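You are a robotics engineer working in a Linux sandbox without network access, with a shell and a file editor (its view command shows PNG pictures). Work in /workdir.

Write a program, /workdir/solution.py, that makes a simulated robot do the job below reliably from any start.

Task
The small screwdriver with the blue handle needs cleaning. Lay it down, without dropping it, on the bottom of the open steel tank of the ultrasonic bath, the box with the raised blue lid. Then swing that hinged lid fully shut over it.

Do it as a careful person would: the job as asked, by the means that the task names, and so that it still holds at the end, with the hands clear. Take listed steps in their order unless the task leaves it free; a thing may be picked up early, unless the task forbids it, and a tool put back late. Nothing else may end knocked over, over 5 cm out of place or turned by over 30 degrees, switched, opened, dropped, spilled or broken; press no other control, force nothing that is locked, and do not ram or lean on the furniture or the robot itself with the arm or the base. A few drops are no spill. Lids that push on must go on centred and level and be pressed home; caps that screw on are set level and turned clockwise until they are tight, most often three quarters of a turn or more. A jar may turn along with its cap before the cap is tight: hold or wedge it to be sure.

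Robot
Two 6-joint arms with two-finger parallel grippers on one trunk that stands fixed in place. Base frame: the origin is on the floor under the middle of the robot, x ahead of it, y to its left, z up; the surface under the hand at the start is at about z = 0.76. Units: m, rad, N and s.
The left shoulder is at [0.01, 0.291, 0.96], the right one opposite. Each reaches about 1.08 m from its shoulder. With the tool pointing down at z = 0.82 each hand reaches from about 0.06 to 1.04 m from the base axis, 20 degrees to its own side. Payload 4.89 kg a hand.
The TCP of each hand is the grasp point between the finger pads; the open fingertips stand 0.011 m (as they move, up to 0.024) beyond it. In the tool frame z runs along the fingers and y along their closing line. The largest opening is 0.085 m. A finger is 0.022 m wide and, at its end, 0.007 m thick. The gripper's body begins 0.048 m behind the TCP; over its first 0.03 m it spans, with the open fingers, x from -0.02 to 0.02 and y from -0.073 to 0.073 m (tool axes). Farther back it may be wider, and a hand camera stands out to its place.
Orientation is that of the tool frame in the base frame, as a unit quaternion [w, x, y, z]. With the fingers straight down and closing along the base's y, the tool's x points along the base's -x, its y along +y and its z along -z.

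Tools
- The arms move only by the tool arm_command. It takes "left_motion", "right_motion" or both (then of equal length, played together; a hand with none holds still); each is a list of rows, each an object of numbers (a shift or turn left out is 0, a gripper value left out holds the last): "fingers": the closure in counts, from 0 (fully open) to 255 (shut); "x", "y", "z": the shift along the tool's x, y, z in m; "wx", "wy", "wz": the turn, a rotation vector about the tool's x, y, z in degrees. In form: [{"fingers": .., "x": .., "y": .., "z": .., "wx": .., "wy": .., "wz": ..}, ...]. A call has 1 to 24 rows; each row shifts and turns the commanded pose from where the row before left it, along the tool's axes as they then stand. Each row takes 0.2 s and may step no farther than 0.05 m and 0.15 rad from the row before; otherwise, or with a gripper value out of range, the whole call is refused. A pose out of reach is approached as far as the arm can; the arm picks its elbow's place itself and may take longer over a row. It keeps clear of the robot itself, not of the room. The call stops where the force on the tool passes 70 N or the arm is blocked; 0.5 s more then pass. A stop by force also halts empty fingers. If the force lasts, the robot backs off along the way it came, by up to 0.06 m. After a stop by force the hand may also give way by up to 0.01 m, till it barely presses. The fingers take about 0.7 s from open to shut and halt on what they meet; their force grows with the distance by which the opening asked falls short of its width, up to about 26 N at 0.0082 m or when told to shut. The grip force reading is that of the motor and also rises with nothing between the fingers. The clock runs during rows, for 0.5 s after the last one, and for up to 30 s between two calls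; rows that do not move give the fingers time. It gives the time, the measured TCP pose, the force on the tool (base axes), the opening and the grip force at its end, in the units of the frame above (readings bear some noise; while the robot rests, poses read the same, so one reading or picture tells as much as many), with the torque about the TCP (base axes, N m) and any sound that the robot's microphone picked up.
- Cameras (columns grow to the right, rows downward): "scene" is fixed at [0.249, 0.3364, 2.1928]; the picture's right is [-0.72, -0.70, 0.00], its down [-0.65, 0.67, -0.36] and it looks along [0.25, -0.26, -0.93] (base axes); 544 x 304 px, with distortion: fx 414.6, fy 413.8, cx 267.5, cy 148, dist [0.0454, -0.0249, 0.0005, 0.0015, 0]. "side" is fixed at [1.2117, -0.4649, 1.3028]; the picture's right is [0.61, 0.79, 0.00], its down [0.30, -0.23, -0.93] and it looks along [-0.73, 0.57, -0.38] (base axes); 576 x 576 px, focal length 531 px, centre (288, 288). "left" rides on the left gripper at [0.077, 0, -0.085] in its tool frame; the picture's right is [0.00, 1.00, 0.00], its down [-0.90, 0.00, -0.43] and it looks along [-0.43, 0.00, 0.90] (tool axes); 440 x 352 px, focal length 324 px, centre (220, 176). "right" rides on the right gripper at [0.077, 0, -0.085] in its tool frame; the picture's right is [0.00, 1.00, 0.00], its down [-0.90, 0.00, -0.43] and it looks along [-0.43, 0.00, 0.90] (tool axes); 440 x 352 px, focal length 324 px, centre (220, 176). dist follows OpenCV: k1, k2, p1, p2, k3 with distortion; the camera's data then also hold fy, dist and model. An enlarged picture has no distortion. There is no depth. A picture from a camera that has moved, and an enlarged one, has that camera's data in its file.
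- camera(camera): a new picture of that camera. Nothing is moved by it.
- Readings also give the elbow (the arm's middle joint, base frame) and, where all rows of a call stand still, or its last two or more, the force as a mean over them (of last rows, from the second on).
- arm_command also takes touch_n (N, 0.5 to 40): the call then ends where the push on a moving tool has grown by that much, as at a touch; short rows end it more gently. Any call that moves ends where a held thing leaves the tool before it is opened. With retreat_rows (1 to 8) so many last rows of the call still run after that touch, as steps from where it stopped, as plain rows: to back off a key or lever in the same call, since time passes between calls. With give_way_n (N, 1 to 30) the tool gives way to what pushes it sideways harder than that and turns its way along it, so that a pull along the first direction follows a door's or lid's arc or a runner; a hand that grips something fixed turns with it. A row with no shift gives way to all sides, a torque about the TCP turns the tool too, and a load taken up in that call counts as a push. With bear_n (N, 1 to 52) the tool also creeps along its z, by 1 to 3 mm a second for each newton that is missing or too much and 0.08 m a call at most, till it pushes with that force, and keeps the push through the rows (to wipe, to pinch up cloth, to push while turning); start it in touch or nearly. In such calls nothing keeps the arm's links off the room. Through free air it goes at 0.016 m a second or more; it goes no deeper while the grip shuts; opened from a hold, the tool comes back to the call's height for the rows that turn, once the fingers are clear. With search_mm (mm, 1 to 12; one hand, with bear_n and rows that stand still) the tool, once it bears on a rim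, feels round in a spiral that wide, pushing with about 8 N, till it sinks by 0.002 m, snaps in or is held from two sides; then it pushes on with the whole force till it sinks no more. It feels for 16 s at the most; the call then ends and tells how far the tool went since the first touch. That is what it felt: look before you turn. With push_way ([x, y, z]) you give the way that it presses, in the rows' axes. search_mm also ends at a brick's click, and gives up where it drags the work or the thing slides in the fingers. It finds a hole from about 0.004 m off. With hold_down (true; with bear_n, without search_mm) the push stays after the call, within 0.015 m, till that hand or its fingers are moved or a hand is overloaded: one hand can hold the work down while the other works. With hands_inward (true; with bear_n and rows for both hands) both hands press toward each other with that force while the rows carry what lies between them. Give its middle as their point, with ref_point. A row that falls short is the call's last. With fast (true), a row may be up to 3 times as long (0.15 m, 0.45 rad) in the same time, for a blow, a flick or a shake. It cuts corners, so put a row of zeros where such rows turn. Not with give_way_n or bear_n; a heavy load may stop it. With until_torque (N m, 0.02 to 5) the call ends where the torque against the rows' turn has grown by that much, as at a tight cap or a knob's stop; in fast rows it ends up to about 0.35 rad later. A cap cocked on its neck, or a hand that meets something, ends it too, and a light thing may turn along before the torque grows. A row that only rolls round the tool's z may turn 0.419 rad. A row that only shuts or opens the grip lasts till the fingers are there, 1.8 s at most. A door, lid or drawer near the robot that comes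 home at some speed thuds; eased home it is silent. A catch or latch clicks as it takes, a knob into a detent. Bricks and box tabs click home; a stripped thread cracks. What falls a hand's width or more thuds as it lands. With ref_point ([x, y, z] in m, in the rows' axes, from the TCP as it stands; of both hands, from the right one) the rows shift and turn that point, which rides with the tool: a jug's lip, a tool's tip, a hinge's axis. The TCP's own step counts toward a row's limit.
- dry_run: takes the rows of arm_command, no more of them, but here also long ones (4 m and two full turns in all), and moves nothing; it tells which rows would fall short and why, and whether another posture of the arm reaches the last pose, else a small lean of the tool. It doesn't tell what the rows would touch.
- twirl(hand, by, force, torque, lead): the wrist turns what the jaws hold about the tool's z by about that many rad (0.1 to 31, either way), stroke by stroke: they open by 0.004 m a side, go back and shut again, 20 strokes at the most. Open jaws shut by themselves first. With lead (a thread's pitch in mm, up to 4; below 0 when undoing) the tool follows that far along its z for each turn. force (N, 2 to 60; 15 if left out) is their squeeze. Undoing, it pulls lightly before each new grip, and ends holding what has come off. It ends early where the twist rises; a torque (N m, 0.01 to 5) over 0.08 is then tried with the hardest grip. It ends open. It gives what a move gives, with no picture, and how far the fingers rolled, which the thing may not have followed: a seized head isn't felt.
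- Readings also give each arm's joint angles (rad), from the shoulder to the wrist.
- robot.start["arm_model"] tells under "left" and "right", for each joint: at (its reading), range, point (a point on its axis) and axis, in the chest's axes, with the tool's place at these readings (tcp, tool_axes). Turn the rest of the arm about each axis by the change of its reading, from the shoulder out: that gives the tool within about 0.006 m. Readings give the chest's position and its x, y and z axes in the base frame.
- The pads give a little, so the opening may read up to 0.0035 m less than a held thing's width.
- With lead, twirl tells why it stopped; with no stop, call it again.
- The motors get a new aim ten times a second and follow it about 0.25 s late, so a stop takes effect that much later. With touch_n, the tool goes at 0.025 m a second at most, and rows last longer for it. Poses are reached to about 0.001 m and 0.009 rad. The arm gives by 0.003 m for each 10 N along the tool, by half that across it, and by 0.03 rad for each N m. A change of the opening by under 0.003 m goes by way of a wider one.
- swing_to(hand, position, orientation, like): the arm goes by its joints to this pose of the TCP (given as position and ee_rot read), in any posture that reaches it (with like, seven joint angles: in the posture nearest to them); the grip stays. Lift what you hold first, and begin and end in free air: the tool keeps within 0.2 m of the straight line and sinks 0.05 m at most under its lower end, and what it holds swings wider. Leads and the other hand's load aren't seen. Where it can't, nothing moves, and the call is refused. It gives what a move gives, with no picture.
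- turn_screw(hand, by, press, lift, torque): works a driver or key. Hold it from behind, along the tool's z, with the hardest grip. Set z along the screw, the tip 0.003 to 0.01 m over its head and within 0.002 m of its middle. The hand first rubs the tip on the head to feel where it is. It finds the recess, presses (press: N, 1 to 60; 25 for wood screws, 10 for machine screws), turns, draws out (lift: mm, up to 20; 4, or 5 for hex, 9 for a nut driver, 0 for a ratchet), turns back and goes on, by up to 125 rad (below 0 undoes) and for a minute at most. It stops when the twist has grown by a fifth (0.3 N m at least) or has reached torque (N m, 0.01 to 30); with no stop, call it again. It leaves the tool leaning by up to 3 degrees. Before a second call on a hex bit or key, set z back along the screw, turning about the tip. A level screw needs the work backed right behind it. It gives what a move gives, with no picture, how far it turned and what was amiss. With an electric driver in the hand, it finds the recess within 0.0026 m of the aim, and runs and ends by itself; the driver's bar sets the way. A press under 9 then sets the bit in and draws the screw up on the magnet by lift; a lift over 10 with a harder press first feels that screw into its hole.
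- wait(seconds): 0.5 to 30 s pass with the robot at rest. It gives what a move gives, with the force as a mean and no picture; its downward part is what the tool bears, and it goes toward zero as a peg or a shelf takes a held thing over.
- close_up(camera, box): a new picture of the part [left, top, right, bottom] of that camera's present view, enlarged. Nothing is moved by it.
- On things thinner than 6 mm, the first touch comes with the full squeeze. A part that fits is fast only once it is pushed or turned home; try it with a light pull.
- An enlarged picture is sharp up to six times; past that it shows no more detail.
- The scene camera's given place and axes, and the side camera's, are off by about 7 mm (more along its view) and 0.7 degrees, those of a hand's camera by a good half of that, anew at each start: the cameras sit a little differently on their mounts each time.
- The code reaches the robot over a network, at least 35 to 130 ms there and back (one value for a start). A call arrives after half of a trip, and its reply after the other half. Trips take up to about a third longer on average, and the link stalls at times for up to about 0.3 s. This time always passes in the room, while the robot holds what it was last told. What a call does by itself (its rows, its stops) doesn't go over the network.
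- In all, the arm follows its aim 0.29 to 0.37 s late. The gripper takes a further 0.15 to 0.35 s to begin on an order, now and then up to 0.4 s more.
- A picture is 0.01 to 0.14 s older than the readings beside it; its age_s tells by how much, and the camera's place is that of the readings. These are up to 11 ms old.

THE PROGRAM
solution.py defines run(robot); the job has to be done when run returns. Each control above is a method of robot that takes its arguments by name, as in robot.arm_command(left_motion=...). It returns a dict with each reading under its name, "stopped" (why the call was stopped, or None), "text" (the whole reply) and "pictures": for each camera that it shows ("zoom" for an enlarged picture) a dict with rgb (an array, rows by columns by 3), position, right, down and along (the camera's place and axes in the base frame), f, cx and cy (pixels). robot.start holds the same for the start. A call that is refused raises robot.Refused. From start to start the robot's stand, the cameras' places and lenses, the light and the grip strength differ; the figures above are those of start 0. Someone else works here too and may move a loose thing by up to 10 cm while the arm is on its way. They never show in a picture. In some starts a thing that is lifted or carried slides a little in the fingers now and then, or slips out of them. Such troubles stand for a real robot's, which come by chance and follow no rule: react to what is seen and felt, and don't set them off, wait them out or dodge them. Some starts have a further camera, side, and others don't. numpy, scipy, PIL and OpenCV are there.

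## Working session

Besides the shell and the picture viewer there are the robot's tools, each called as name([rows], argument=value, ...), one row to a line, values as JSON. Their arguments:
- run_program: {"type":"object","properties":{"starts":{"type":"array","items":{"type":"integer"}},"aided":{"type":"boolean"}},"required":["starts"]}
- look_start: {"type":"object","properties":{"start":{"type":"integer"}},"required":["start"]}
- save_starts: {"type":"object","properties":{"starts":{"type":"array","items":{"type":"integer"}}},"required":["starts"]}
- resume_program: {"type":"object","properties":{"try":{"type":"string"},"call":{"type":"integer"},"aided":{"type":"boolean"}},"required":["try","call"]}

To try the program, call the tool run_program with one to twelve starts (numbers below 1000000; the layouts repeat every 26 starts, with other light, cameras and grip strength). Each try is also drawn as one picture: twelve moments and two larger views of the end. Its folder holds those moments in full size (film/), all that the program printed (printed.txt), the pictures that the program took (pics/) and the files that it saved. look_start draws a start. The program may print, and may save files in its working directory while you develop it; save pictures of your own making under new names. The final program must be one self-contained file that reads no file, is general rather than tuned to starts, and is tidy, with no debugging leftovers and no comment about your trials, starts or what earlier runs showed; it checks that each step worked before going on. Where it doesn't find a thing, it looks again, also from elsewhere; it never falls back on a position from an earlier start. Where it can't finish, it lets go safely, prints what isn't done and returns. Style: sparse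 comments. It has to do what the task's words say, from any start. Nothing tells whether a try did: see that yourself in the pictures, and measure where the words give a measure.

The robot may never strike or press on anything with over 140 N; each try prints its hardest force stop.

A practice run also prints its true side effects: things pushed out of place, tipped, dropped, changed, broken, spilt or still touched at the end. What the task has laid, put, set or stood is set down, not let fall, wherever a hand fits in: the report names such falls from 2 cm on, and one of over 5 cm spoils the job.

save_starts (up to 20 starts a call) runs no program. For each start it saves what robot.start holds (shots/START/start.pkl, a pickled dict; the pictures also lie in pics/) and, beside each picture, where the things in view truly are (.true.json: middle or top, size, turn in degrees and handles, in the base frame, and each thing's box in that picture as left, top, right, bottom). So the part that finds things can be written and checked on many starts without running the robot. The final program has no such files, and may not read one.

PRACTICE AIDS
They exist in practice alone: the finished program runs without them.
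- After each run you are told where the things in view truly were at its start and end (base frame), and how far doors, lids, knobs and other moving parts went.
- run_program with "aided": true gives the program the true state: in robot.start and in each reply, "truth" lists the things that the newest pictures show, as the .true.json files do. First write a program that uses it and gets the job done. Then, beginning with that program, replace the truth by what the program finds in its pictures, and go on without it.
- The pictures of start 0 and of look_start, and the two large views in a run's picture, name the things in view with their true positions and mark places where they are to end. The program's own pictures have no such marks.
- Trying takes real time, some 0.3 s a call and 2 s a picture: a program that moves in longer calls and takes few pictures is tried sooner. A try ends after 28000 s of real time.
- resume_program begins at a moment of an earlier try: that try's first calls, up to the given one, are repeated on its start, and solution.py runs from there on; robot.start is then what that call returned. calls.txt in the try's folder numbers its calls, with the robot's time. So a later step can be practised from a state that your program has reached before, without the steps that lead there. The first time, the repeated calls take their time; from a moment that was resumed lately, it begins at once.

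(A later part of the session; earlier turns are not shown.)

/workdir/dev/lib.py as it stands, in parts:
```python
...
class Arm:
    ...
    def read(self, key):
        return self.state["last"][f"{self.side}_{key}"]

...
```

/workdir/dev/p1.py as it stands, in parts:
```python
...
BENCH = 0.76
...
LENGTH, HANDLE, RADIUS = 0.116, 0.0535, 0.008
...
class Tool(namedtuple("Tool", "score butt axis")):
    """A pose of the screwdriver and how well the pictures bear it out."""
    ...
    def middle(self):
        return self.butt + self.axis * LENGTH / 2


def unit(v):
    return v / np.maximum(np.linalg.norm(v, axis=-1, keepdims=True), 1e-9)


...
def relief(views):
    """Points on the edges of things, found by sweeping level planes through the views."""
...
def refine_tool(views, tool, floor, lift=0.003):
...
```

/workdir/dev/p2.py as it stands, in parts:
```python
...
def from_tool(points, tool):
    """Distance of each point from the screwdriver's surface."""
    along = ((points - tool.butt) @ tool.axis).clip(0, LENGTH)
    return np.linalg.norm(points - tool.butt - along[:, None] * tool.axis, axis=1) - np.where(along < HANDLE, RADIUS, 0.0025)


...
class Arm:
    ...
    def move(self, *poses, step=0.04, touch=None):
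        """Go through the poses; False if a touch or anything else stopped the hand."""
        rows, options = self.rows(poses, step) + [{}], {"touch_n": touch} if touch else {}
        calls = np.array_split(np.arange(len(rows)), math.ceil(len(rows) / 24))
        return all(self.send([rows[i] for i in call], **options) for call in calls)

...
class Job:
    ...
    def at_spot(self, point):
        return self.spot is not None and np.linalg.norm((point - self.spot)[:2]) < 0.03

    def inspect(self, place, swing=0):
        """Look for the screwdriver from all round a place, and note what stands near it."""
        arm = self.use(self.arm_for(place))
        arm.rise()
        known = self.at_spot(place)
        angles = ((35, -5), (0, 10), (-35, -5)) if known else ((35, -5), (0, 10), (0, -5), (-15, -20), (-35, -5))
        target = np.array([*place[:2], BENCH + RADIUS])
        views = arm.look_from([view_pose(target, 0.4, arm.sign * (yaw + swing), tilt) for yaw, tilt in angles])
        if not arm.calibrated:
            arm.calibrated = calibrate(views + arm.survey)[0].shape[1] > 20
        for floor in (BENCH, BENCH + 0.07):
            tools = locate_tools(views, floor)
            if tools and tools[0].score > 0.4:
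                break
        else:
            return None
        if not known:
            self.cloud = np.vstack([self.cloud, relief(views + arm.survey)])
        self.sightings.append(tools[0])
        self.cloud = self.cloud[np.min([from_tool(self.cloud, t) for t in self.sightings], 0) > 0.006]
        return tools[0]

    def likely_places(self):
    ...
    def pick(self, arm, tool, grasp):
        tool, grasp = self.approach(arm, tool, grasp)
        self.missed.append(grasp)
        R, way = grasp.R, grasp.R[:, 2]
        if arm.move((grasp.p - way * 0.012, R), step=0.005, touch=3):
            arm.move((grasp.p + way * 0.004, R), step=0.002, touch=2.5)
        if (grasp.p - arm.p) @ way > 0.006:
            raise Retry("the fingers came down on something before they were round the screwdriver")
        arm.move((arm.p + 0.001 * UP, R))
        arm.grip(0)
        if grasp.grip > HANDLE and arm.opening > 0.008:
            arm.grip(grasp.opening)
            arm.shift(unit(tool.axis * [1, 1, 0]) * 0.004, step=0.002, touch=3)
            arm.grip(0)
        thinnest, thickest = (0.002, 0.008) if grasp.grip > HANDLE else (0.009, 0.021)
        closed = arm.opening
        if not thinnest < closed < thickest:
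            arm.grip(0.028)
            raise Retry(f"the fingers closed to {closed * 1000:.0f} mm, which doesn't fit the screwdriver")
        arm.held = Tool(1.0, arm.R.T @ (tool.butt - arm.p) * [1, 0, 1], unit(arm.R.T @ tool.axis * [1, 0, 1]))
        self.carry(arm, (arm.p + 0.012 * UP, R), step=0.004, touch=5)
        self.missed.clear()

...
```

```bash
cd /workdir && cat dev/p2.py | tail -n +421; cat dev/trace.py
```

```text
        slant, offset = math.radians(slants[best] + bias[0]), (forward + back)[best] / 2 + bias[1]
        R = min((upright(end * math.cos(slant) * bath.along + math.sin(slant) * bath.front) for end in (-1, 1)), key=lambda R: abs(yaw_of(R)))
        depth = held.butt[2] + held.axis[2] * reach + RADIUS
        return bath.at((LENGTH / 2 - reach) * R[:, 0] @ bath.along, offset, TANK_FLOOR + depth), R

    def check_hold(self, arm):
        view = arm.look()
        held = tool_in_hand(view, arm.p, arm.R, arm.held)
        if held.score > 0.4:
            arm.held = held
        if held.score <= 0.4 or abs(held.axis[2]) > 0.15 or not 0.06 < held.butt[0] < 0.085:
            raise Retry("the screwdriver doesn't sit in the fingers as it should")
        return view

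    def lay_in_tank(self, arm):
        self.check_hold(arm)
        p, R = self.tank_pose(arm.held)
        hover = (TANK_RIM - TANK_FLOOR + 0.024) * UP
        # Come in over the end of the front panel that has no button.
        gate = p + hover + 0.14 * self.bath.front + 0.06 * self.bath.along
        self.carry_across(arm, gate, R)
        self.check_hold(arm)
        try:
            self.lower_into_tank(arm, hover)
        except Retry:
            if arm.held:
                self.carry(arm, (np.array([*arm.p[:2], gate[2]]), arm.R), step=0.005, touch=6)
                self.carry(arm, (gate, R), touch=6)
            raise
        arm.grip(0.01)
        arm.held = None
        arm.shift(hover, step=0.005, touch=4)
        arm.shift(0.012 * self.bath.front + 0.06 * UP, step=0.02)
        arm.rise()

    def lower_into_tank(self, arm, hover):
        bias = np.zeros(2)
        for sideways in (-0.0015, 0.003, -0.003, 0):
            p, R = self.tank_pose(arm.held, bias)
            if not self.carry(arm, (np.array([*arm.p[:2], p[2] + hover[2]]), arm.R), (p + hover, R), touch=4):
                raise BathMoved("the hand touched something over the bath")
            bath, share = fit_bath([self.check_hold(arm)], self.bath, np.array([0.003, 0.003, 1e-5, 0.02, 0.02]))
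            if share > 0.6:
                self.bath = bath
            elif not self.bath_rechecked:
                raise BathMoved("the tank's rim is not where it was seen")
            p, R = self.tank_pose(arm.held, bias)
            self.carry(arm, (p + hover - 0.01 * UP, R), step=0.004, touch=3)
            if self.carry(arm, (p + 0.03 * UP, R), step=0.003, touch=2.5):
                self.carry(arm, (p - 0.008 * UP, R), step=0.002, touch=2.5)
            above = arm.p[2] - p[2]
            if above < 0.004 + abs(arm.held.axis[2]) * arm.held.butt[0]:
                return
            # High up it is the handle that meets the rim, low down the knuckles.
            bias += (-2, -0.001) if above > 0.025 else (2, sideways)
        raise Retry("the screwdriver did not reach the bottom of the tank")

    def seen_in_tank(self):
        arm = self.use(self.placer)
        views = arm.look_from([view_pose(self.bath.at(0, 0, TANK_FLOOR), 0.35, yaw, tilt) for yaw, tilt in ((25, 10), (0, 22), (-25, 10))])
        bath, share = fit_bath(views, self.bath, np.array([0.008, 0.008, 1e-5, 0.05, 0.05]))
        if share > 0.7:
            self.bath = bath
        else:
            self.find_bath()
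        tools = locate_tools(views, self.bath.base[2] + TANK_FLOOR)
        return bool(tools) and tools[0].score > 0.3 and self.in_tank(tools[0])

    def advance(self, arm, tool):
        """Take the screwdriver to the tank or, failing a grasp for that, to a free place. Returns where."""
        grasp = self.tank_grasp(arm, tool)
        if grasp:
            self.pick(arm, tool, grasp)
            self.lay_in_tank(arm)
            return self.bath.base
        if self.at_spot(tool.middle):
            self.poor_spots.append(self.spot)
        self.pick(arm, tool, self.freest_grasp(arm, tool))
        self.lay_on_bench(arm)
        return self.spot

    def recover(self, arm, trouble):
        """Free the hand after a mishap. Returns where to look for the screwdriver."""
        print(f"Trying again: {trouble}.")
        place = arm.p + arm.R[:, 2] * 0.02
        if arm.held:
            try:
                self.lay_on_bench(arm)
                place = self.spot
            except Retry as further:
                place = self.recover(arm, further)
        else:
            arm.back_off()
        if isinstance(trouble, BathMoved):
            self.find_bath()
            self.bath_rechecked = True
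        return place

    def place_screwdriver(self):
        place = None
        for _ in range(12):
            tool = self.find_tool(place)
            place = self.bath.base
            if not self.in_tank(tool):
                arm = self.use(self.arm_for(tool.middle))
                try:
                    place = self.advance(arm, tool)
                except Retry as trouble:
                    place = self.recover(arm, trouble)
                    continue
            if place is not self.spot and self.seen_in_tank():
                return
        raise Unfinished("too many tries went wrong")

    def fork_pose(self, angle, back=0.0):
        """The parted fingertips astride the lid's tab, the front one touching it at this lid angle."""
        bath = self.bath
        square = min((upright(end * bath.along) for end in (-1, 1)), key=lambda R: abs(yaw_of(R)))
        swing = turn(bath.along, np.interp(angle, [10, 96], [30, 96]) - 90)
        R = swing @ square
        tab = bath.hinge + 0.134 * bath.lid_way(np.radians(angle))
        return tab - swing @ bath.front * FORK_GAP / 2 + R[:, 2] * (0.01 - FINGERTIP - back), R

    def measure_lid(self):
        views = self.placer.look_from([view_pose(self.bath.at(0, 0, TANK_RIM), 0.33, yaw, 8) for yaw in (30, -30)])
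        fits = []
        for angle in (0, *range(100, 0, -5)):
            start = Bath([*self.bath.pose[:4], math.radians(angle)])
            fits.append(fit_bath(views, start, np.array([0.008, 0.008, 1e-5, 0.05, 0.05])))
            if fits[-1][1] > 0.85:
                break
        bath, share = max(fits, key=lambda fit: fit[1])
        if share < 0.6:
            raise Unfinished("the lid can't be made out in the pictures")
        self.bath = bath
        return math.degrees(bath.lid_angle)

    def swing_lid(self, arm):
        """The back finger pushes the lid until it tips over; the front one then lets it down ever more slowly."""
        start = math.degrees(self.bath.lid_angle) - 5
        arm.move(self.fork_pose(start, back=0.1))
        arm.grip(FORK_GAP)
        arm.move(self.fork_pose(start, back=0.03))
        if arm.move(self.fork_pose(start), step=0.005, touch=4):
            for high, low, count in ((start, 7, 36), (7, 2, 10), (2, -1.2, 23)):
                if not arm.move(*map(self.fork_pose, np.linspace(high, low, count + 1)[1:]), touch=6):
                    break
        arm.shift(-0.06 * arm.R[:, 2], step=0.01)
        arm.shift(max(BENCH + 0.33 - arm.p[2], 0) * UP, step=0.03)

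    def shut_lid(self):
        arm = self.use(self.placer)
        for _ in range(3):
            self.swing_lid(arm)
            angle = self.measure_lid()
            if angle < 1.5:
                return
            if angle < 20:
                break
        raise Unfinished(f"the lid stays open by {angle:.0f} degrees")

    def work(self):
        self.find_bath()
        self.place_screwdriver()
        self.laid = True
        self.shut_lid()
        self.shut = True

    def withdraw(self):
        arm = self.active
        if arm.held:
            arm.move((np.array([*arm.p[:2], BENCH + 0.015]), arm.R), step=0.003, touch=2.5)
            arm.let_go()
        arm.park()


def run(robot):
    job = Job(robot)
    for step in (job.work, job.withdraw):
        try:
            step()
        except (Unfinished, robot.Refused) as trouble:
            print(f"Stopped: {trouble}.")
    if job.shut:
        print("Done: the screwdriver lies in the tank and the lid is shut.")
    elif job.laid:
        print("Not done: the screwdriver lies in the tank, but the lid is not shut.")
    else:
        print("Not done: the screwdriver is not in the tank and the lid is not shut.")


# ---- dev trace (not part of the final program)
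import time as _time
_LOG = []
def _fmt(x):
    if isinstance(x, np.ndarray): return np.array2string(x.round(4), separator=",", suppress_small=True) if x.size < 8 else f"<{x.shape}>"
    if isinstance(x, Grasp): return f"G({_fmt(x.p)} yaw {yaw_of(x.R):.0f} z {_fmt(x.R[:, 2].round(2))} g {x.grip})"
    if isinstance(x, Tool): return f"T({x.score:.2f} mid {_fmt(x.butt + x.axis * .058)} yaw {math.degrees(math.atan2(x.axis[1], x.axis[0])):.1f} pitch {math.degrees(math.asin(x.axis[2])):.1f})"
    if isinstance(x, Bath): return f"B({_fmt(x.base)} {np.degrees(x.pose[3:]).round(1)})"
    if isinstance(x, (list, tuple)): return "[" + " ".join(map(_fmt, x)) + "]"
    if isinstance(x, float): return f"{x:.3f}"
    return str(x) if isinstance(x, (int, str, type(None), np.generic)) else ""
_J = {}
def _wrap(owner, name):
    f = owner[name] if isinstance(owner, dict) else getattr(owner, name)
    def g(*a, **k):
        t0 = _time.time()
        try:
            r = f(*a, **k)
        except Exception as e:
            _LOG.append(f"{_J['j'].arms[0].readings['t']:.0f} {name} raised {e!r}"); raise
        _LOG.append(f"{_J['j'].arms[0].readings['t']:.0f} {name} ({_time.time() - t0:.0f}s) {_fmt(r)}")
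        return r
    owner.__setitem__(name, g) if isinstance(owner, dict) else setattr(owner, name, g)
for _n in "fit_bath locate_tools tool_in_hand relief calibrate".split(): _wrap(globals(), _n)
for _n in "likely_places free_spot tank_grasp freest_grasp pick lay_on_bench lay_in_tank seen_in_tank measure_lid".split(): _wrap(Job, _n)
_refine = refine_tool
def refine_tool(views, *a, **k):
    r = _refine(views, *a, **k)
    if len(views) == 1: _LOG.append(f"   close look {_fmt(r)}")
    return r
_send = Arm.send
def _s(self, rows, **k):
    r = _send(self, rows, **k); d = self.readings
    heard = [l for l in d["text"].split("\n") if "heard" in l]
    if not r or heard or rows[0].get("fingers") == 255:
        why = "touch" if "as was asked" in str(d["stopped"]) else d["stopped"]
        _LOG.append(f"{d['t']:.0f}    {self.side} {why} at {_fmt(self.p)} open {self.opening} F {d[self.side + '_ft_force']} {heard or ''}")
    return r
Arm.send = _s
_reach = Arm.reaches
def _r(self, *p):
    r = _reach(self, *p)
    if not r: _LOG.append(f"   out of reach {_fmt(p[-1][0])} yaw {yaw_of(p[-1][1]):.0f}")
    return r
Arm.reaches = _r
_init = Job.__init__
def _i(self, robot):
    _init(self, robot); _J["j"] = self
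Job.__init__ = _i
_run = run
def run(robot):
    _LOG.clear()
    try:
        _run(robot)
    finally:
        open("trace.txt", "w").write("\n".join(_LOG) + "\n"); np.save("cloud.npy", _J["j"].cloud)
```

run_program(starts=[101,102,103])

```text
start 101: the program ran to its end; ended at 275 s after 110 calls; force stops 0; side effects: none; picture: runs/013_start101/film.png
truly, at the start (base frame, m): stubby screwdriver middle [0.744, 0.339, 0.768], turned 142.0 degrees; bath tank top [0.56, -0.258, 0.814], turned -180.0 degrees; bath lid middle [0.56, -0.327, 0.941], turned to 100.0 degrees (shut 0.0, open 100.0); ultrasonic bath plug middle [0.33, -0.388, 0.84], turned -180.0 degrees; ultrasonic bath middle [0.56, -0.242, 0.82], turned -180.0 degrees; ultrasonic bath cord middle [0.389, -0.343, 0.771]
truly, at the end (base frame, m): stubby screwdriver middle [0.56, -0.248, 0.822], turned -34.0 degrees; bath lid middle [0.56, -0.255, 0.883], turned to -0.0 degrees (shut 0.0, open 100.0); ultrasonic bath plug middle [0.33, -0.388, 0.84], turned -180.0 degrees; test lead socket middle [0.506, 0.368, 0.78], turned -30.0 degrees; measuring jug middle [0.29, -0.24, 0.832], turned 90.0 degrees; ultrasonic bath cord middle [0.389, -0.343, 0.771]; ultrasonic bath middle [0.56, -0.242, 0.82], turned -180.0 degrees; start button middle [0.505, -0.182, 0.813], slid to -0.0 (shut 0.0, open 0.002); esc key middle [0.543, 0.572, 0.778], slid to -0.0 (shut 0.0, open 0.003); usb extension lead middle [0.554, 0.318, 0.763]; ordinal key middle [0.569, 0.571, 0.778], slid to -0.0 (shut 0.0, open 0.003)
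truly, parts that move: bath lid turns from 0 (shut) to 100 (open) degrees: 100 at the start, -0 to 100 on the way, -0 at the end; charging button slides from 0 (shut) to 2 (open) mm: -0 at the start, -0 to -0 on the way, -0 at the end; esc key slides from 0 (shut) to 3 (open) mm: -0 at the start, -0 to -0 on the way, -0 at the end; ordinal key slides from 0 (shut) to 3 (open) mm: -0 at the start, -0 to -0 on the way, -0 at the end; start button slides from 0 (shut) to 2 (open) mm: -0 at the start, -0 to -0 on the way, -0 at the end; shift key slides from 0 (shut) to 3 (open) mm: -0 at the start, -0 to -0 on the way, -0 at the end; ctrl key slides from 0 (shut) to 3 (open) mm: -0 at the start, -0 to -0 on the way, -0 at the end; caps key slides from 0 (shut) to 3 (open) mm: -0 at the start, -0 to -0 on the way, -0 at the end
Done: the screwdriver lies in the tank and the lid is shut.

start 102: the program ran to its end; ended at 279 s after 110 calls; force stops 0; side effects: none; picture: runs/013_start102/film.png
truly, at the start (base frame, m): stubby screwdriver middle [0.744, 0.339, 0.768], turned 142.0 degrees; bath tank top [0.56, -0.258, 0.814], turned -180.0 degrees; bath lid middle [0.56, -0.327, 0.941], turned to 100.0 degrees (shut 0.0, open 100.0); ultrasonic bath plug middle [0.33, -0.388, 0.84], turned -180.0 degrees
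truly, at the end (base frame, m): stubby screwdriver middle [0.561, -0.25, 0.822], turned -33.0 degrees; bath lid middle [0.56, -0.255, 0.883], turned to -0.0 degrees (shut 0.0, open 100.0); ultrasonic bath plug middle [0.33, -0.388, 0.84], turned -180.0 degrees; test lead socket middle [0.506, 0.368, 0.78], turned -30.0 degrees; measuring jug middle [0.29, -0.24, 0.832], turned 90.0 degrees; ultrasonic bath cord middle [0.389, -0.343, 0.771]; charging button middle [0.571, 0.262, 0.794], slid to -0.0 (shut 0.0, open 0.002); ultrasonic bath middle [0.56, -0.241, 0.82], turned -180.0 degrees; esc key middle [0.542, 0.572, 0.778], slid to -0.0 (shut 0.0, open 0.003); usb extension lead middle [0.554, 0.318, 0.763]; start button middle [0.505, -0.182, 0.813], slid to -0.0 (shut 0.0, open 0.002); ordinal key middle [0.568, 0.571, 0.778], slid to -0.0 (shut 0.0, open 0.003); banana plug middle [0.597, 0.486, 0.765], turned -87.0 degrees; earthing snap middle [0.574, 0.542, 0.765], turned 90.0 degrees; link lead middle [0.608, 0.485, 0.764]
truly, parts that move: bath lid turns from 0 (shut) to 100 (open) degrees: 100 at the start, -0 to 100 on the way, -0 at the end; charging button slides from 0 (shut) to 2 (open) mm: -0 at the start, -0 to -0 on the way, -0 at the end; esc key slides from 0 (shut) to 3 (open) mm: -0 at the start, -0 to -0 on the way, -0 at the end; ordinal key slides from 0 (shut) to 3 (open) mm: -0 at the start, -0 to -0 on the way, -0 at the end; start button slides from 0 (shut) to 2 (open) mm: -0 at the start, -0 to -0 on the way, -0 at the end; ctrl key slides from 0 (shut) to 3 (open) mm: -0 at the start, -0 to -0 on the way, -0 at the end; shift key slides from 0 (shut) to 3 (open) mm: -0 at the start, -0 to -0 on the way, -0 at the end; caps key slides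 from 0 (shut) to 3 (open) mm: -0 at the start, -0 to -0 on the way, -0 at the end
Done: the screwdriver lies in the tank and the lid is shut.

start 103: the program ran to its end; ended at 282 s after 110 calls; force stops 0; side effects: none; picture: runs/013_start103/film.png
truly, at the start (base frame, m): stubby screwdriver middle [0.744, 0.339, 0.768], turned 142.0 degrees; bath tank top [0.56, -0.258, 0.814], turned -180.0 degrees; bath lid middle [0.56, -0.327, 0.941], turned to 100.0 degrees (shut 0.0, open 100.0); ultrasonic bath plug middle [0.33, -0.388, 0.84], turned -180.0 degrees; ultrasonic bath middle [0.56, -0.241, 0.82], turned -180.0 degrees; ultrasonic bath cord middle [0.389, -0.343, 0.771]; start button middle [0.505, -0.182, 0.813], slid to -0.0 (shut 0.0, open 0.002); measuring jug middle [0.29, -0.24, 0.832], turned 90.0 degrees
truly, at the end (base frame, m): stubby screwdriver middle [0.559, -0.25, 0.822], turned -33.0 degrees; bath lid middle [0.56, -0.255, 0.883], turned to -0.0 degrees (shut 0.0, open 100.0); ultrasonic bath plug middle [0.33, -0.388, 0.84], turned -180.0 degrees; test lead socket middle [0.506, 0.368, 0.78], turned -30.0 degrees; ultrasonic bath cord middle [0.389, -0.343, 0.771]; measuring jug middle [0.29, -0.24, 0.832], turned 90.0 degrees; ultrasonic bath middle [0.56, -0.241, 0.82], turned -180.0 degrees; start button middle [0.505, -0.182, 0.813], slid to -0.0 (shut 0.0, open 0.002); esc key middle [0.542, 0.572, 0.778], slid to -0.0 (shut 0.0, open 0.003); usb extension lead middle [0.554, 0.318, 0.763]; ordinal key middle [0.568, 0.571, 0.778], slid to -0.0 (shut 0.0, open 0.003)
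truly, parts that move: bath lid turns from 0 (shut) to 100 (open) degrees: 100 at the start, -0 to 100 on the way, -0 at the end; start button slides from 0 (shut) to 2 (open) mm: -0 at the start, -0 to -0 on the way, -0 at the end; charging button slides from 0 (shut) to 2 (open) mm: -0 at the start, -0 to -0 on the way, -0 at the end; esc key slides from 0 (shut) to 3 (open) mm: -0 at the start, -0 to -0 on the way, -0 at the end; ordinal key slides from 0 (shut) to 3 (open) mm: -0 at the start, -0 to -0 on the way, -0 at the end; shift key slides from 0 (shut) to 3 (open) mm: -0 at the start, -0 to -0 on the way, -0 at the end; ctrl key slides from 0 (shut) to 3 (open) mm: -0 at the start, -0 to -0 on the way, -0 at the end; caps key slides from 0 (shut) to 3 (open) mm: -0 at the start, -0 to -0 on the way, -0 at the end
Done: the screwdriver lies in the tank and the lid is shut.
```

```bash
cd /workdir && for s in 101 102 103; do echo == $s; cat runs/013_start$s/trace.txt; done
```

```text
== 101
26 calibrate (2s) [<(8, 27, 2)> <(8, 27)>]
26 fit_bath (4s) [B([ 0.5602,-0.2571, 0.7605] [ -0.  100.1]) 0.941]
26 relief (12s) <(6860, 3)>
26 likely_places (4s) [[0.7464,0.3362,0.768 ] [0.534 ,0.4382,0.768 ]]
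56 calibrate (2s) [<(8, 59, 2)> <(8, 59)>]
56 locate_tools (12s) [T(0.66 mid [0.7449,0.3392,0.7664] yaw 142.0 pitch -0.6) T(0.29 mid [0.7028,0.3721,0.7662] yaw -37.8 pitch -0.1) T(0.25 mid [0.716 ,0.3453,0.764 ] yaw -51.8 pitch -3.4)]
56 relief (15s) <(18859, 3)>
56 tank_grasp (0s) None
56 freest_grasp (17s) G([0.7522,0.3335,0.7848] yaw -38 z [ 0.45,-0.35,-0.82] g 0.036)
   close look T(0.62 mid [0.7478,0.3369,0.7664] yaw 143.6 pitch -0.6)
   close look T(0.56 mid [0.7494,0.3357,0.7664] yaw 143.6 pitch -0.6)
98    left touch at [0.751 ,0.3346,0.7878] open 0.0281 F [0.6, -0.3, 0.4] 
100    left None at [0.7508,0.3349,0.7886] open 0.015 F [0.6, -1.0, 1.1] 
102 pick (28s) None
102 free_spot (0s) [0.5 ,0.  ,0.76]
135    left touch at [ 0.5026,-0.0075, 0.7885] open 0.0143 F [0.0, -0.1, 0.1] 
143 lay_on_bench (45s) None
156 locate_tools (1s) [T(0.55 mid [0.5008,0.0007,0.7675] yaw 94.1 pitch -1.9) T(0.18 mid [ 0.5055,-0.0598, 0.7673] yaw -84.6 pitch -6.6)]
156 tank_grasp (1s) G([0.5001,0.0111,0.7833] yaw 94 z [ 0., 0.,-1.] g 0.0685)
   close look T(0.63 mid [ 0.5005,-0.0006, 0.7675] yaw 94.5 pitch -1.9)
   close look T(0.60 mid [ 0.5003,-0.0003, 0.7675] yaw 94.9 pitch -1.9)
174    right touch at [0.501 ,0.0105,0.7841] open 0.0219 F [0.1, 0.1, 0.3] 
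176    right None at [0.5012,0.0093,0.785 ] open 0.005 F [0.3, 0.0, -0.1] 
178 pick (20s) None
178 tool_in_hand (0s) T(0.78 mid [ 0.0086,-0.001 , 0.0189] yaw 180.0 pitch -2.0)
193 tool_in_hand (0s) T(0.85 mid [0.0083,0.0001,0.0187] yaw 180.0 pitch -1.4)
201 tool_in_hand (0s) T(0.84 mid [0.0091,0.    ,0.0185] yaw 180.0 pitch 0.0)
201 fit_bath (1s) [B([ 0.56  ,-0.2571, 0.7605] [  0.  100.2]) 1.000]
212    right touch at [ 0.5677,-0.2535, 0.8387] open 0.005 F [0.0, 0.6, -0.8] 
222 lay_in_tank (62s) None
231 fit_bath (1s) [B([ 0.5603,-0.2572, 0.7605] [ -0.  100.2]) 0.995]
231 locate_tools (1s) [T(0.67 mid [ 0.5587,-0.2485, 0.8186] yaw -35.1 pitch -3.3) T(0.32 mid [ 0.5056,-0.2134, 0.8265] yaw 147.6 pitch 4.9)]
231 seen_in_tank (12s) True
272 fit_bath (0s) [B([ 0.5599,-0.2571, 0.7605] [ 0.1 -0.6]) 1.000]
272 measure_lid (9s) -0.610
== 102
26 calibrate (1s) [<(8, 31, 2)> <(8, 31)>]
26 fit_bath (2s) [B([ 0.5601,-0.257 , 0.7597] [ -0.1 100. ]) 0.942]
26 relief (12s) <(5965, 3)>
26 likely_places (7s) [[0.7424,0.3402,0.768 ] [0.5397,0.4395,0.768 ]]
57 calibrate (1s) [<(8, 58, 2)> <(8, 58)>]
57 locate_tools (11s) [T(0.68 mid [0.7444,0.3394,0.7668] yaw 141.8 pitch -0.9) T(0.29 mid [0.7014,0.373 ,0.767 ] yaw -38.2 pitch -1.2) T(0.25 mid [0.6492,0.4941,0.7694] yaw -92.6 pitch 4.5)]
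57 relief (17s) <(16624, 3)>
57 tank_grasp (0s) None
57 freest_grasp (17s) G([0.7522,0.3391,0.789 ] yaw -30 z [ 0.35,-0.49,-0.8 ] g 0.036)
   close look T(0.68 mid [0.7451,0.3383,0.7668] yaw 143.7 pitch -0.9)
   close look T(0.62 mid [0.7446,0.3385,0.7668] yaw 143.8 pitch -0.9)
99    left touch at [0.7494,0.342 ,0.7909] open 0.0283 F [-0.3, -0.5, 0.2] 
101    left None at [0.7491,0.3419,0.7923] open 0.0117 F [0.9, -0.3, 0.1] 
103 pick (25s) None
103 free_spot (0s) [0.5 ,0.  ,0.76]
139    left touch at [ 0.5049,-0.0023, 0.7924] open 0.0117 F [-0.7, 0.4, 0.1] 
146 lay_on_bench (51s) None
159 locate_tools (1s) [T(0.58 mid [0.4961,0.0009,0.7715] yaw 95.7 pitch 0.9) T(0.18 mid [ 0.5002,-0.0592, 0.7661] yaw -87.9 pitch -5.2)]
159 tank_grasp (1s) G([0.495 ,0.0113,0.7879] yaw 96 z [ 0., 0.,-1.] g 0.0685)
   close look T(0.61 mid [ 0.4971,-0.0004, 0.7715] yaw 95.2 pitch 0.9)
   close look T(0.60 mid [ 0.4977,-0.0007, 0.7715] yaw 95.7 pitch 0.9)
180    right None at [0.4968,0.0088,0.7854] open 0.005 F [0.3, 0.6, 0.4] 
182 pick (20s) None
182 tool_in_hand (0s) T(0.78 mid [ 0.0096,-0.0005, 0.0165] yaw 180.0 pitch -7.8)
198 tool_in_hand (0s) T(0.85 mid [0.0103,0.0003,0.0165] yaw 180.0 pitch -7.3)
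205 tool_in_hand (0s) T(0.84 mid [0.0102,0.    ,0.0167] yaw 180.0 pitch -8.0)
205 fit_bath (1s) [B([ 0.5596,-0.2566, 0.7597] [-0.  99.4]) 0.950]
216    right touch at [ 0.5682,-0.2546, 0.8392] open 0.005 F [1.0, -0.5, 0.2] 
226 lay_in_tank (60s) None
235 fit_bath (1s) [B([ 0.5599,-0.2569, 0.7597] [-1.000e-01  1.001e+02]) 0.995]
235 locate_tools (1s) [T(0.67 mid [ 0.5589,-0.2496, 0.8188] yaw -34.5 pitch -2.8) T(0.29 mid [ 0.5068,-0.2153, 0.8243] yaw 147.2 pitch 0.7)]
235 seen_in_tank (12s) True
277 fit_bath (0s) [B([ 0.5598,-0.2567, 0.7597] [ 0.  -0.7]) 1.000]
277 measure_lid (9s) -0.746
== 103
27 calibrate (1s) [<(8, 24, 2)> <(8, 24)>]
27 fit_bath (4s) [B([ 0.5597,-0.258 , 0.7601] [-1.000e-01  1.001e+02]) 0.941]
27 relief (13s) <(7011, 3)>
27 likely_places (5s) [[0.7458,0.3407,0.768 ] [0.5268,0.4379,0.768 ]]
57 calibrate (1s) [<(8, 63, 2)> <(8, 63)>]
57 locate_tools (10s) [T(0.66 mid [0.7444,0.3388,0.768 ] yaw 142.1 pitch -0.4) T(0.28 mid [0.7015,0.3722,0.7684] yaw -38.7 pitch 2.1) T(0.24 mid [0.7141,0.3447,0.7649] yaw -54.6 pitch -1.9)]
57 relief (18s) <(19078, 3)>
57 tank_grasp (0s) None
57 freest_grasp (17s) G([0.7596,0.3269,0.7864] yaw -38 z [ 0.45,-0.35,-0.82] g 0.026)
   close look T(0.61 mid [0.7457,0.339 ,0.768 ] yaw 143.5 pitch -0.4)
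   close look T(0.47 mid [0.7485,0.3376,0.768 ] yaw 144.1 pitch -0.4)
100    left touch at [0.7602,0.3267,0.7874] open 0.028 F [1.3, 0.1, 1.2] 
102    left None at [0.7601,0.3269,0.7876] open 0.0177 F [-0.8, 0.1, 0.9] 
104 pick (34s) None
104 free_spot (0s) [0.5 ,0.  ,0.76]
138    left touch at [ 0.5005,-0.0238, 0.7878] open 0.0177 F [-0.1, -0.8, 0.9] 
146 lay_on_bench (48s) None
160 locate_tools (2s) [T(0.57 mid [ 0.4976,-0.0057, 0.7647] yaw 95.0 pitch -2.3) T(0.17 mid [ 0.5016,-0.0639, 0.7675] yaw -86.4 pitch -3.2) T(0.10 mid [0.7013,0.2665,0.8292] yaw -124.0 pitch -5.8)]
160 tank_grasp (1s) G([0.4967,0.0048,0.7805] yaw 95 z [ 0., 0.,-1.] g 0.0685)
   close look T(0.64 mid [ 0.4972,-0.0039, 0.7647] yaw 95.2 pitch -2.3)
   close look T(0.58 mid [ 0.4977,-0.0035, 0.7647] yaw 95.5 pitch -2.3)
178    right touch at [0.4959,0.0084,0.784 ] open 0.0227 F [0.1, -0.2, 0.2] 
181    right None at [0.4962,0.0084,0.7847] open 0.0051 F [-0.1, -0.2, 0.6] 
183 pick (19s) None
183 tool_in_hand (0s) T(0.79 mid [ 0.0116,-0.0005, 0.0198] yaw 180.0 pitch 0.4)
199 tool_in_hand (0s) T(0.84 mid [ 0.012 ,-0.0011, 0.0183] yaw 180.0 pitch 1.7)
206 tool_in_hand (0s) T(0.82 mid [ 0.0117,-0.0012, 0.018 ] yaw 180.0 pitch 1.7)
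206 fit_bath (1s) [B([ 0.5588,-0.2576, 0.7601] [-1.000e-01  1.002e+02]) 1.000]
217    right touch at [ 0.5695,-0.2558, 0.8386] open 0.0051 F [0.5, 0.3, 0.3] 
228 lay_in_tank (62s) None
238 fit_bath (1s) [B([ 0.5597,-0.2579, 0.7601] [ -0.2 100.2]) 1.000]
238 locate_tools (1s) [T(0.69 mid [ 0.557 ,-0.2511, 0.8236] yaw -34.9 pitch -0.7) T(0.34 mid [ 0.5041,-0.2136, 0.8236] yaw 145.1 pitch 3.9)]
238 seen_in_tank (12s) True
279 fit_bath (1s) [B([ 0.5593,-0.258 , 0.7601] [-0.1 -0.1]) 0.992]
279 measure_lid (9s) -0.149
```

View /workdir/runs/013_start101/film.png

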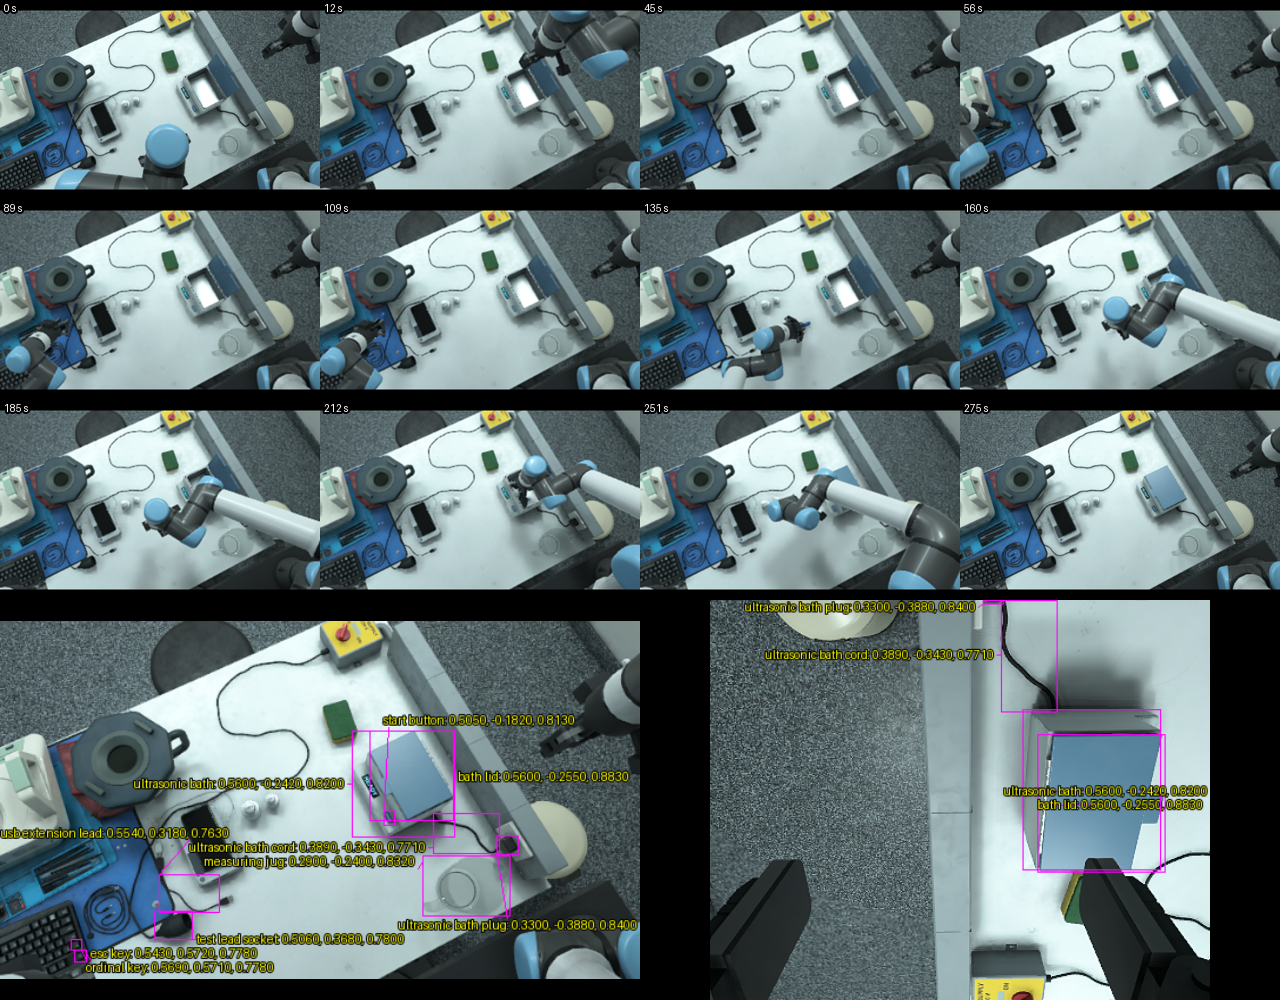

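```bash
cd /workdir && python - <<'EOF'
import re
s=open('dev/p2.py').read()
old="""        if not known:
            self.cloud = np.vstack([self.cloud, relief(views + arm.survey)])
        self.sightings.append(tools[0])
        self.cloud = self.cloud[np.min([from_tool(self.cloud, t) for t in self.sightings], 0) > 0.006]
        return tools[0]
"""
new="""        tool = tools[0]
        if tool.middle[2] < BENCH + RADIUS + (0.007 if self.at_spot(tool.middle) else 0.002):
            flat = Tool(0, np.array([*tool.butt[:2], BENCH + RADIUS]), unit(tool.axis * [1, 1, 0]))
            tool = refine_tool(views, flat, BENCH, lift=1e-6)
        if not known:
            self.cloud = np.vstack([self.cloud, relief(views + arm.survey)])
        self.sightings.append(tool)
        self.cloud = self.cloud[np.min([from_tool(self.cloud, t) for t in self.sightings], 0) > 0.006]
        return tool
"""
assert old in s
s=s.replace(old,new)
old="arm.move((grasp.p + way * 0.004, R), step=0.002, touch=2.5)"
assert old in s
s=s.replace(old,"arm.move((grasp.p + way * 0.008, R), step=0.002, touch=2.5)")
open('dev/p2.py','w').write(s)
t=open('dev/trace.py').read()
t=t.replace('"likely_places free_spot','"inspect likely_places free_spot')
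open('dev/trace.py','w').write(t)
EOF
cat dev/p1.py dev/p2.py dev/trace.py > solution.py && python -c "import solution"
```

```text
(no output)
```

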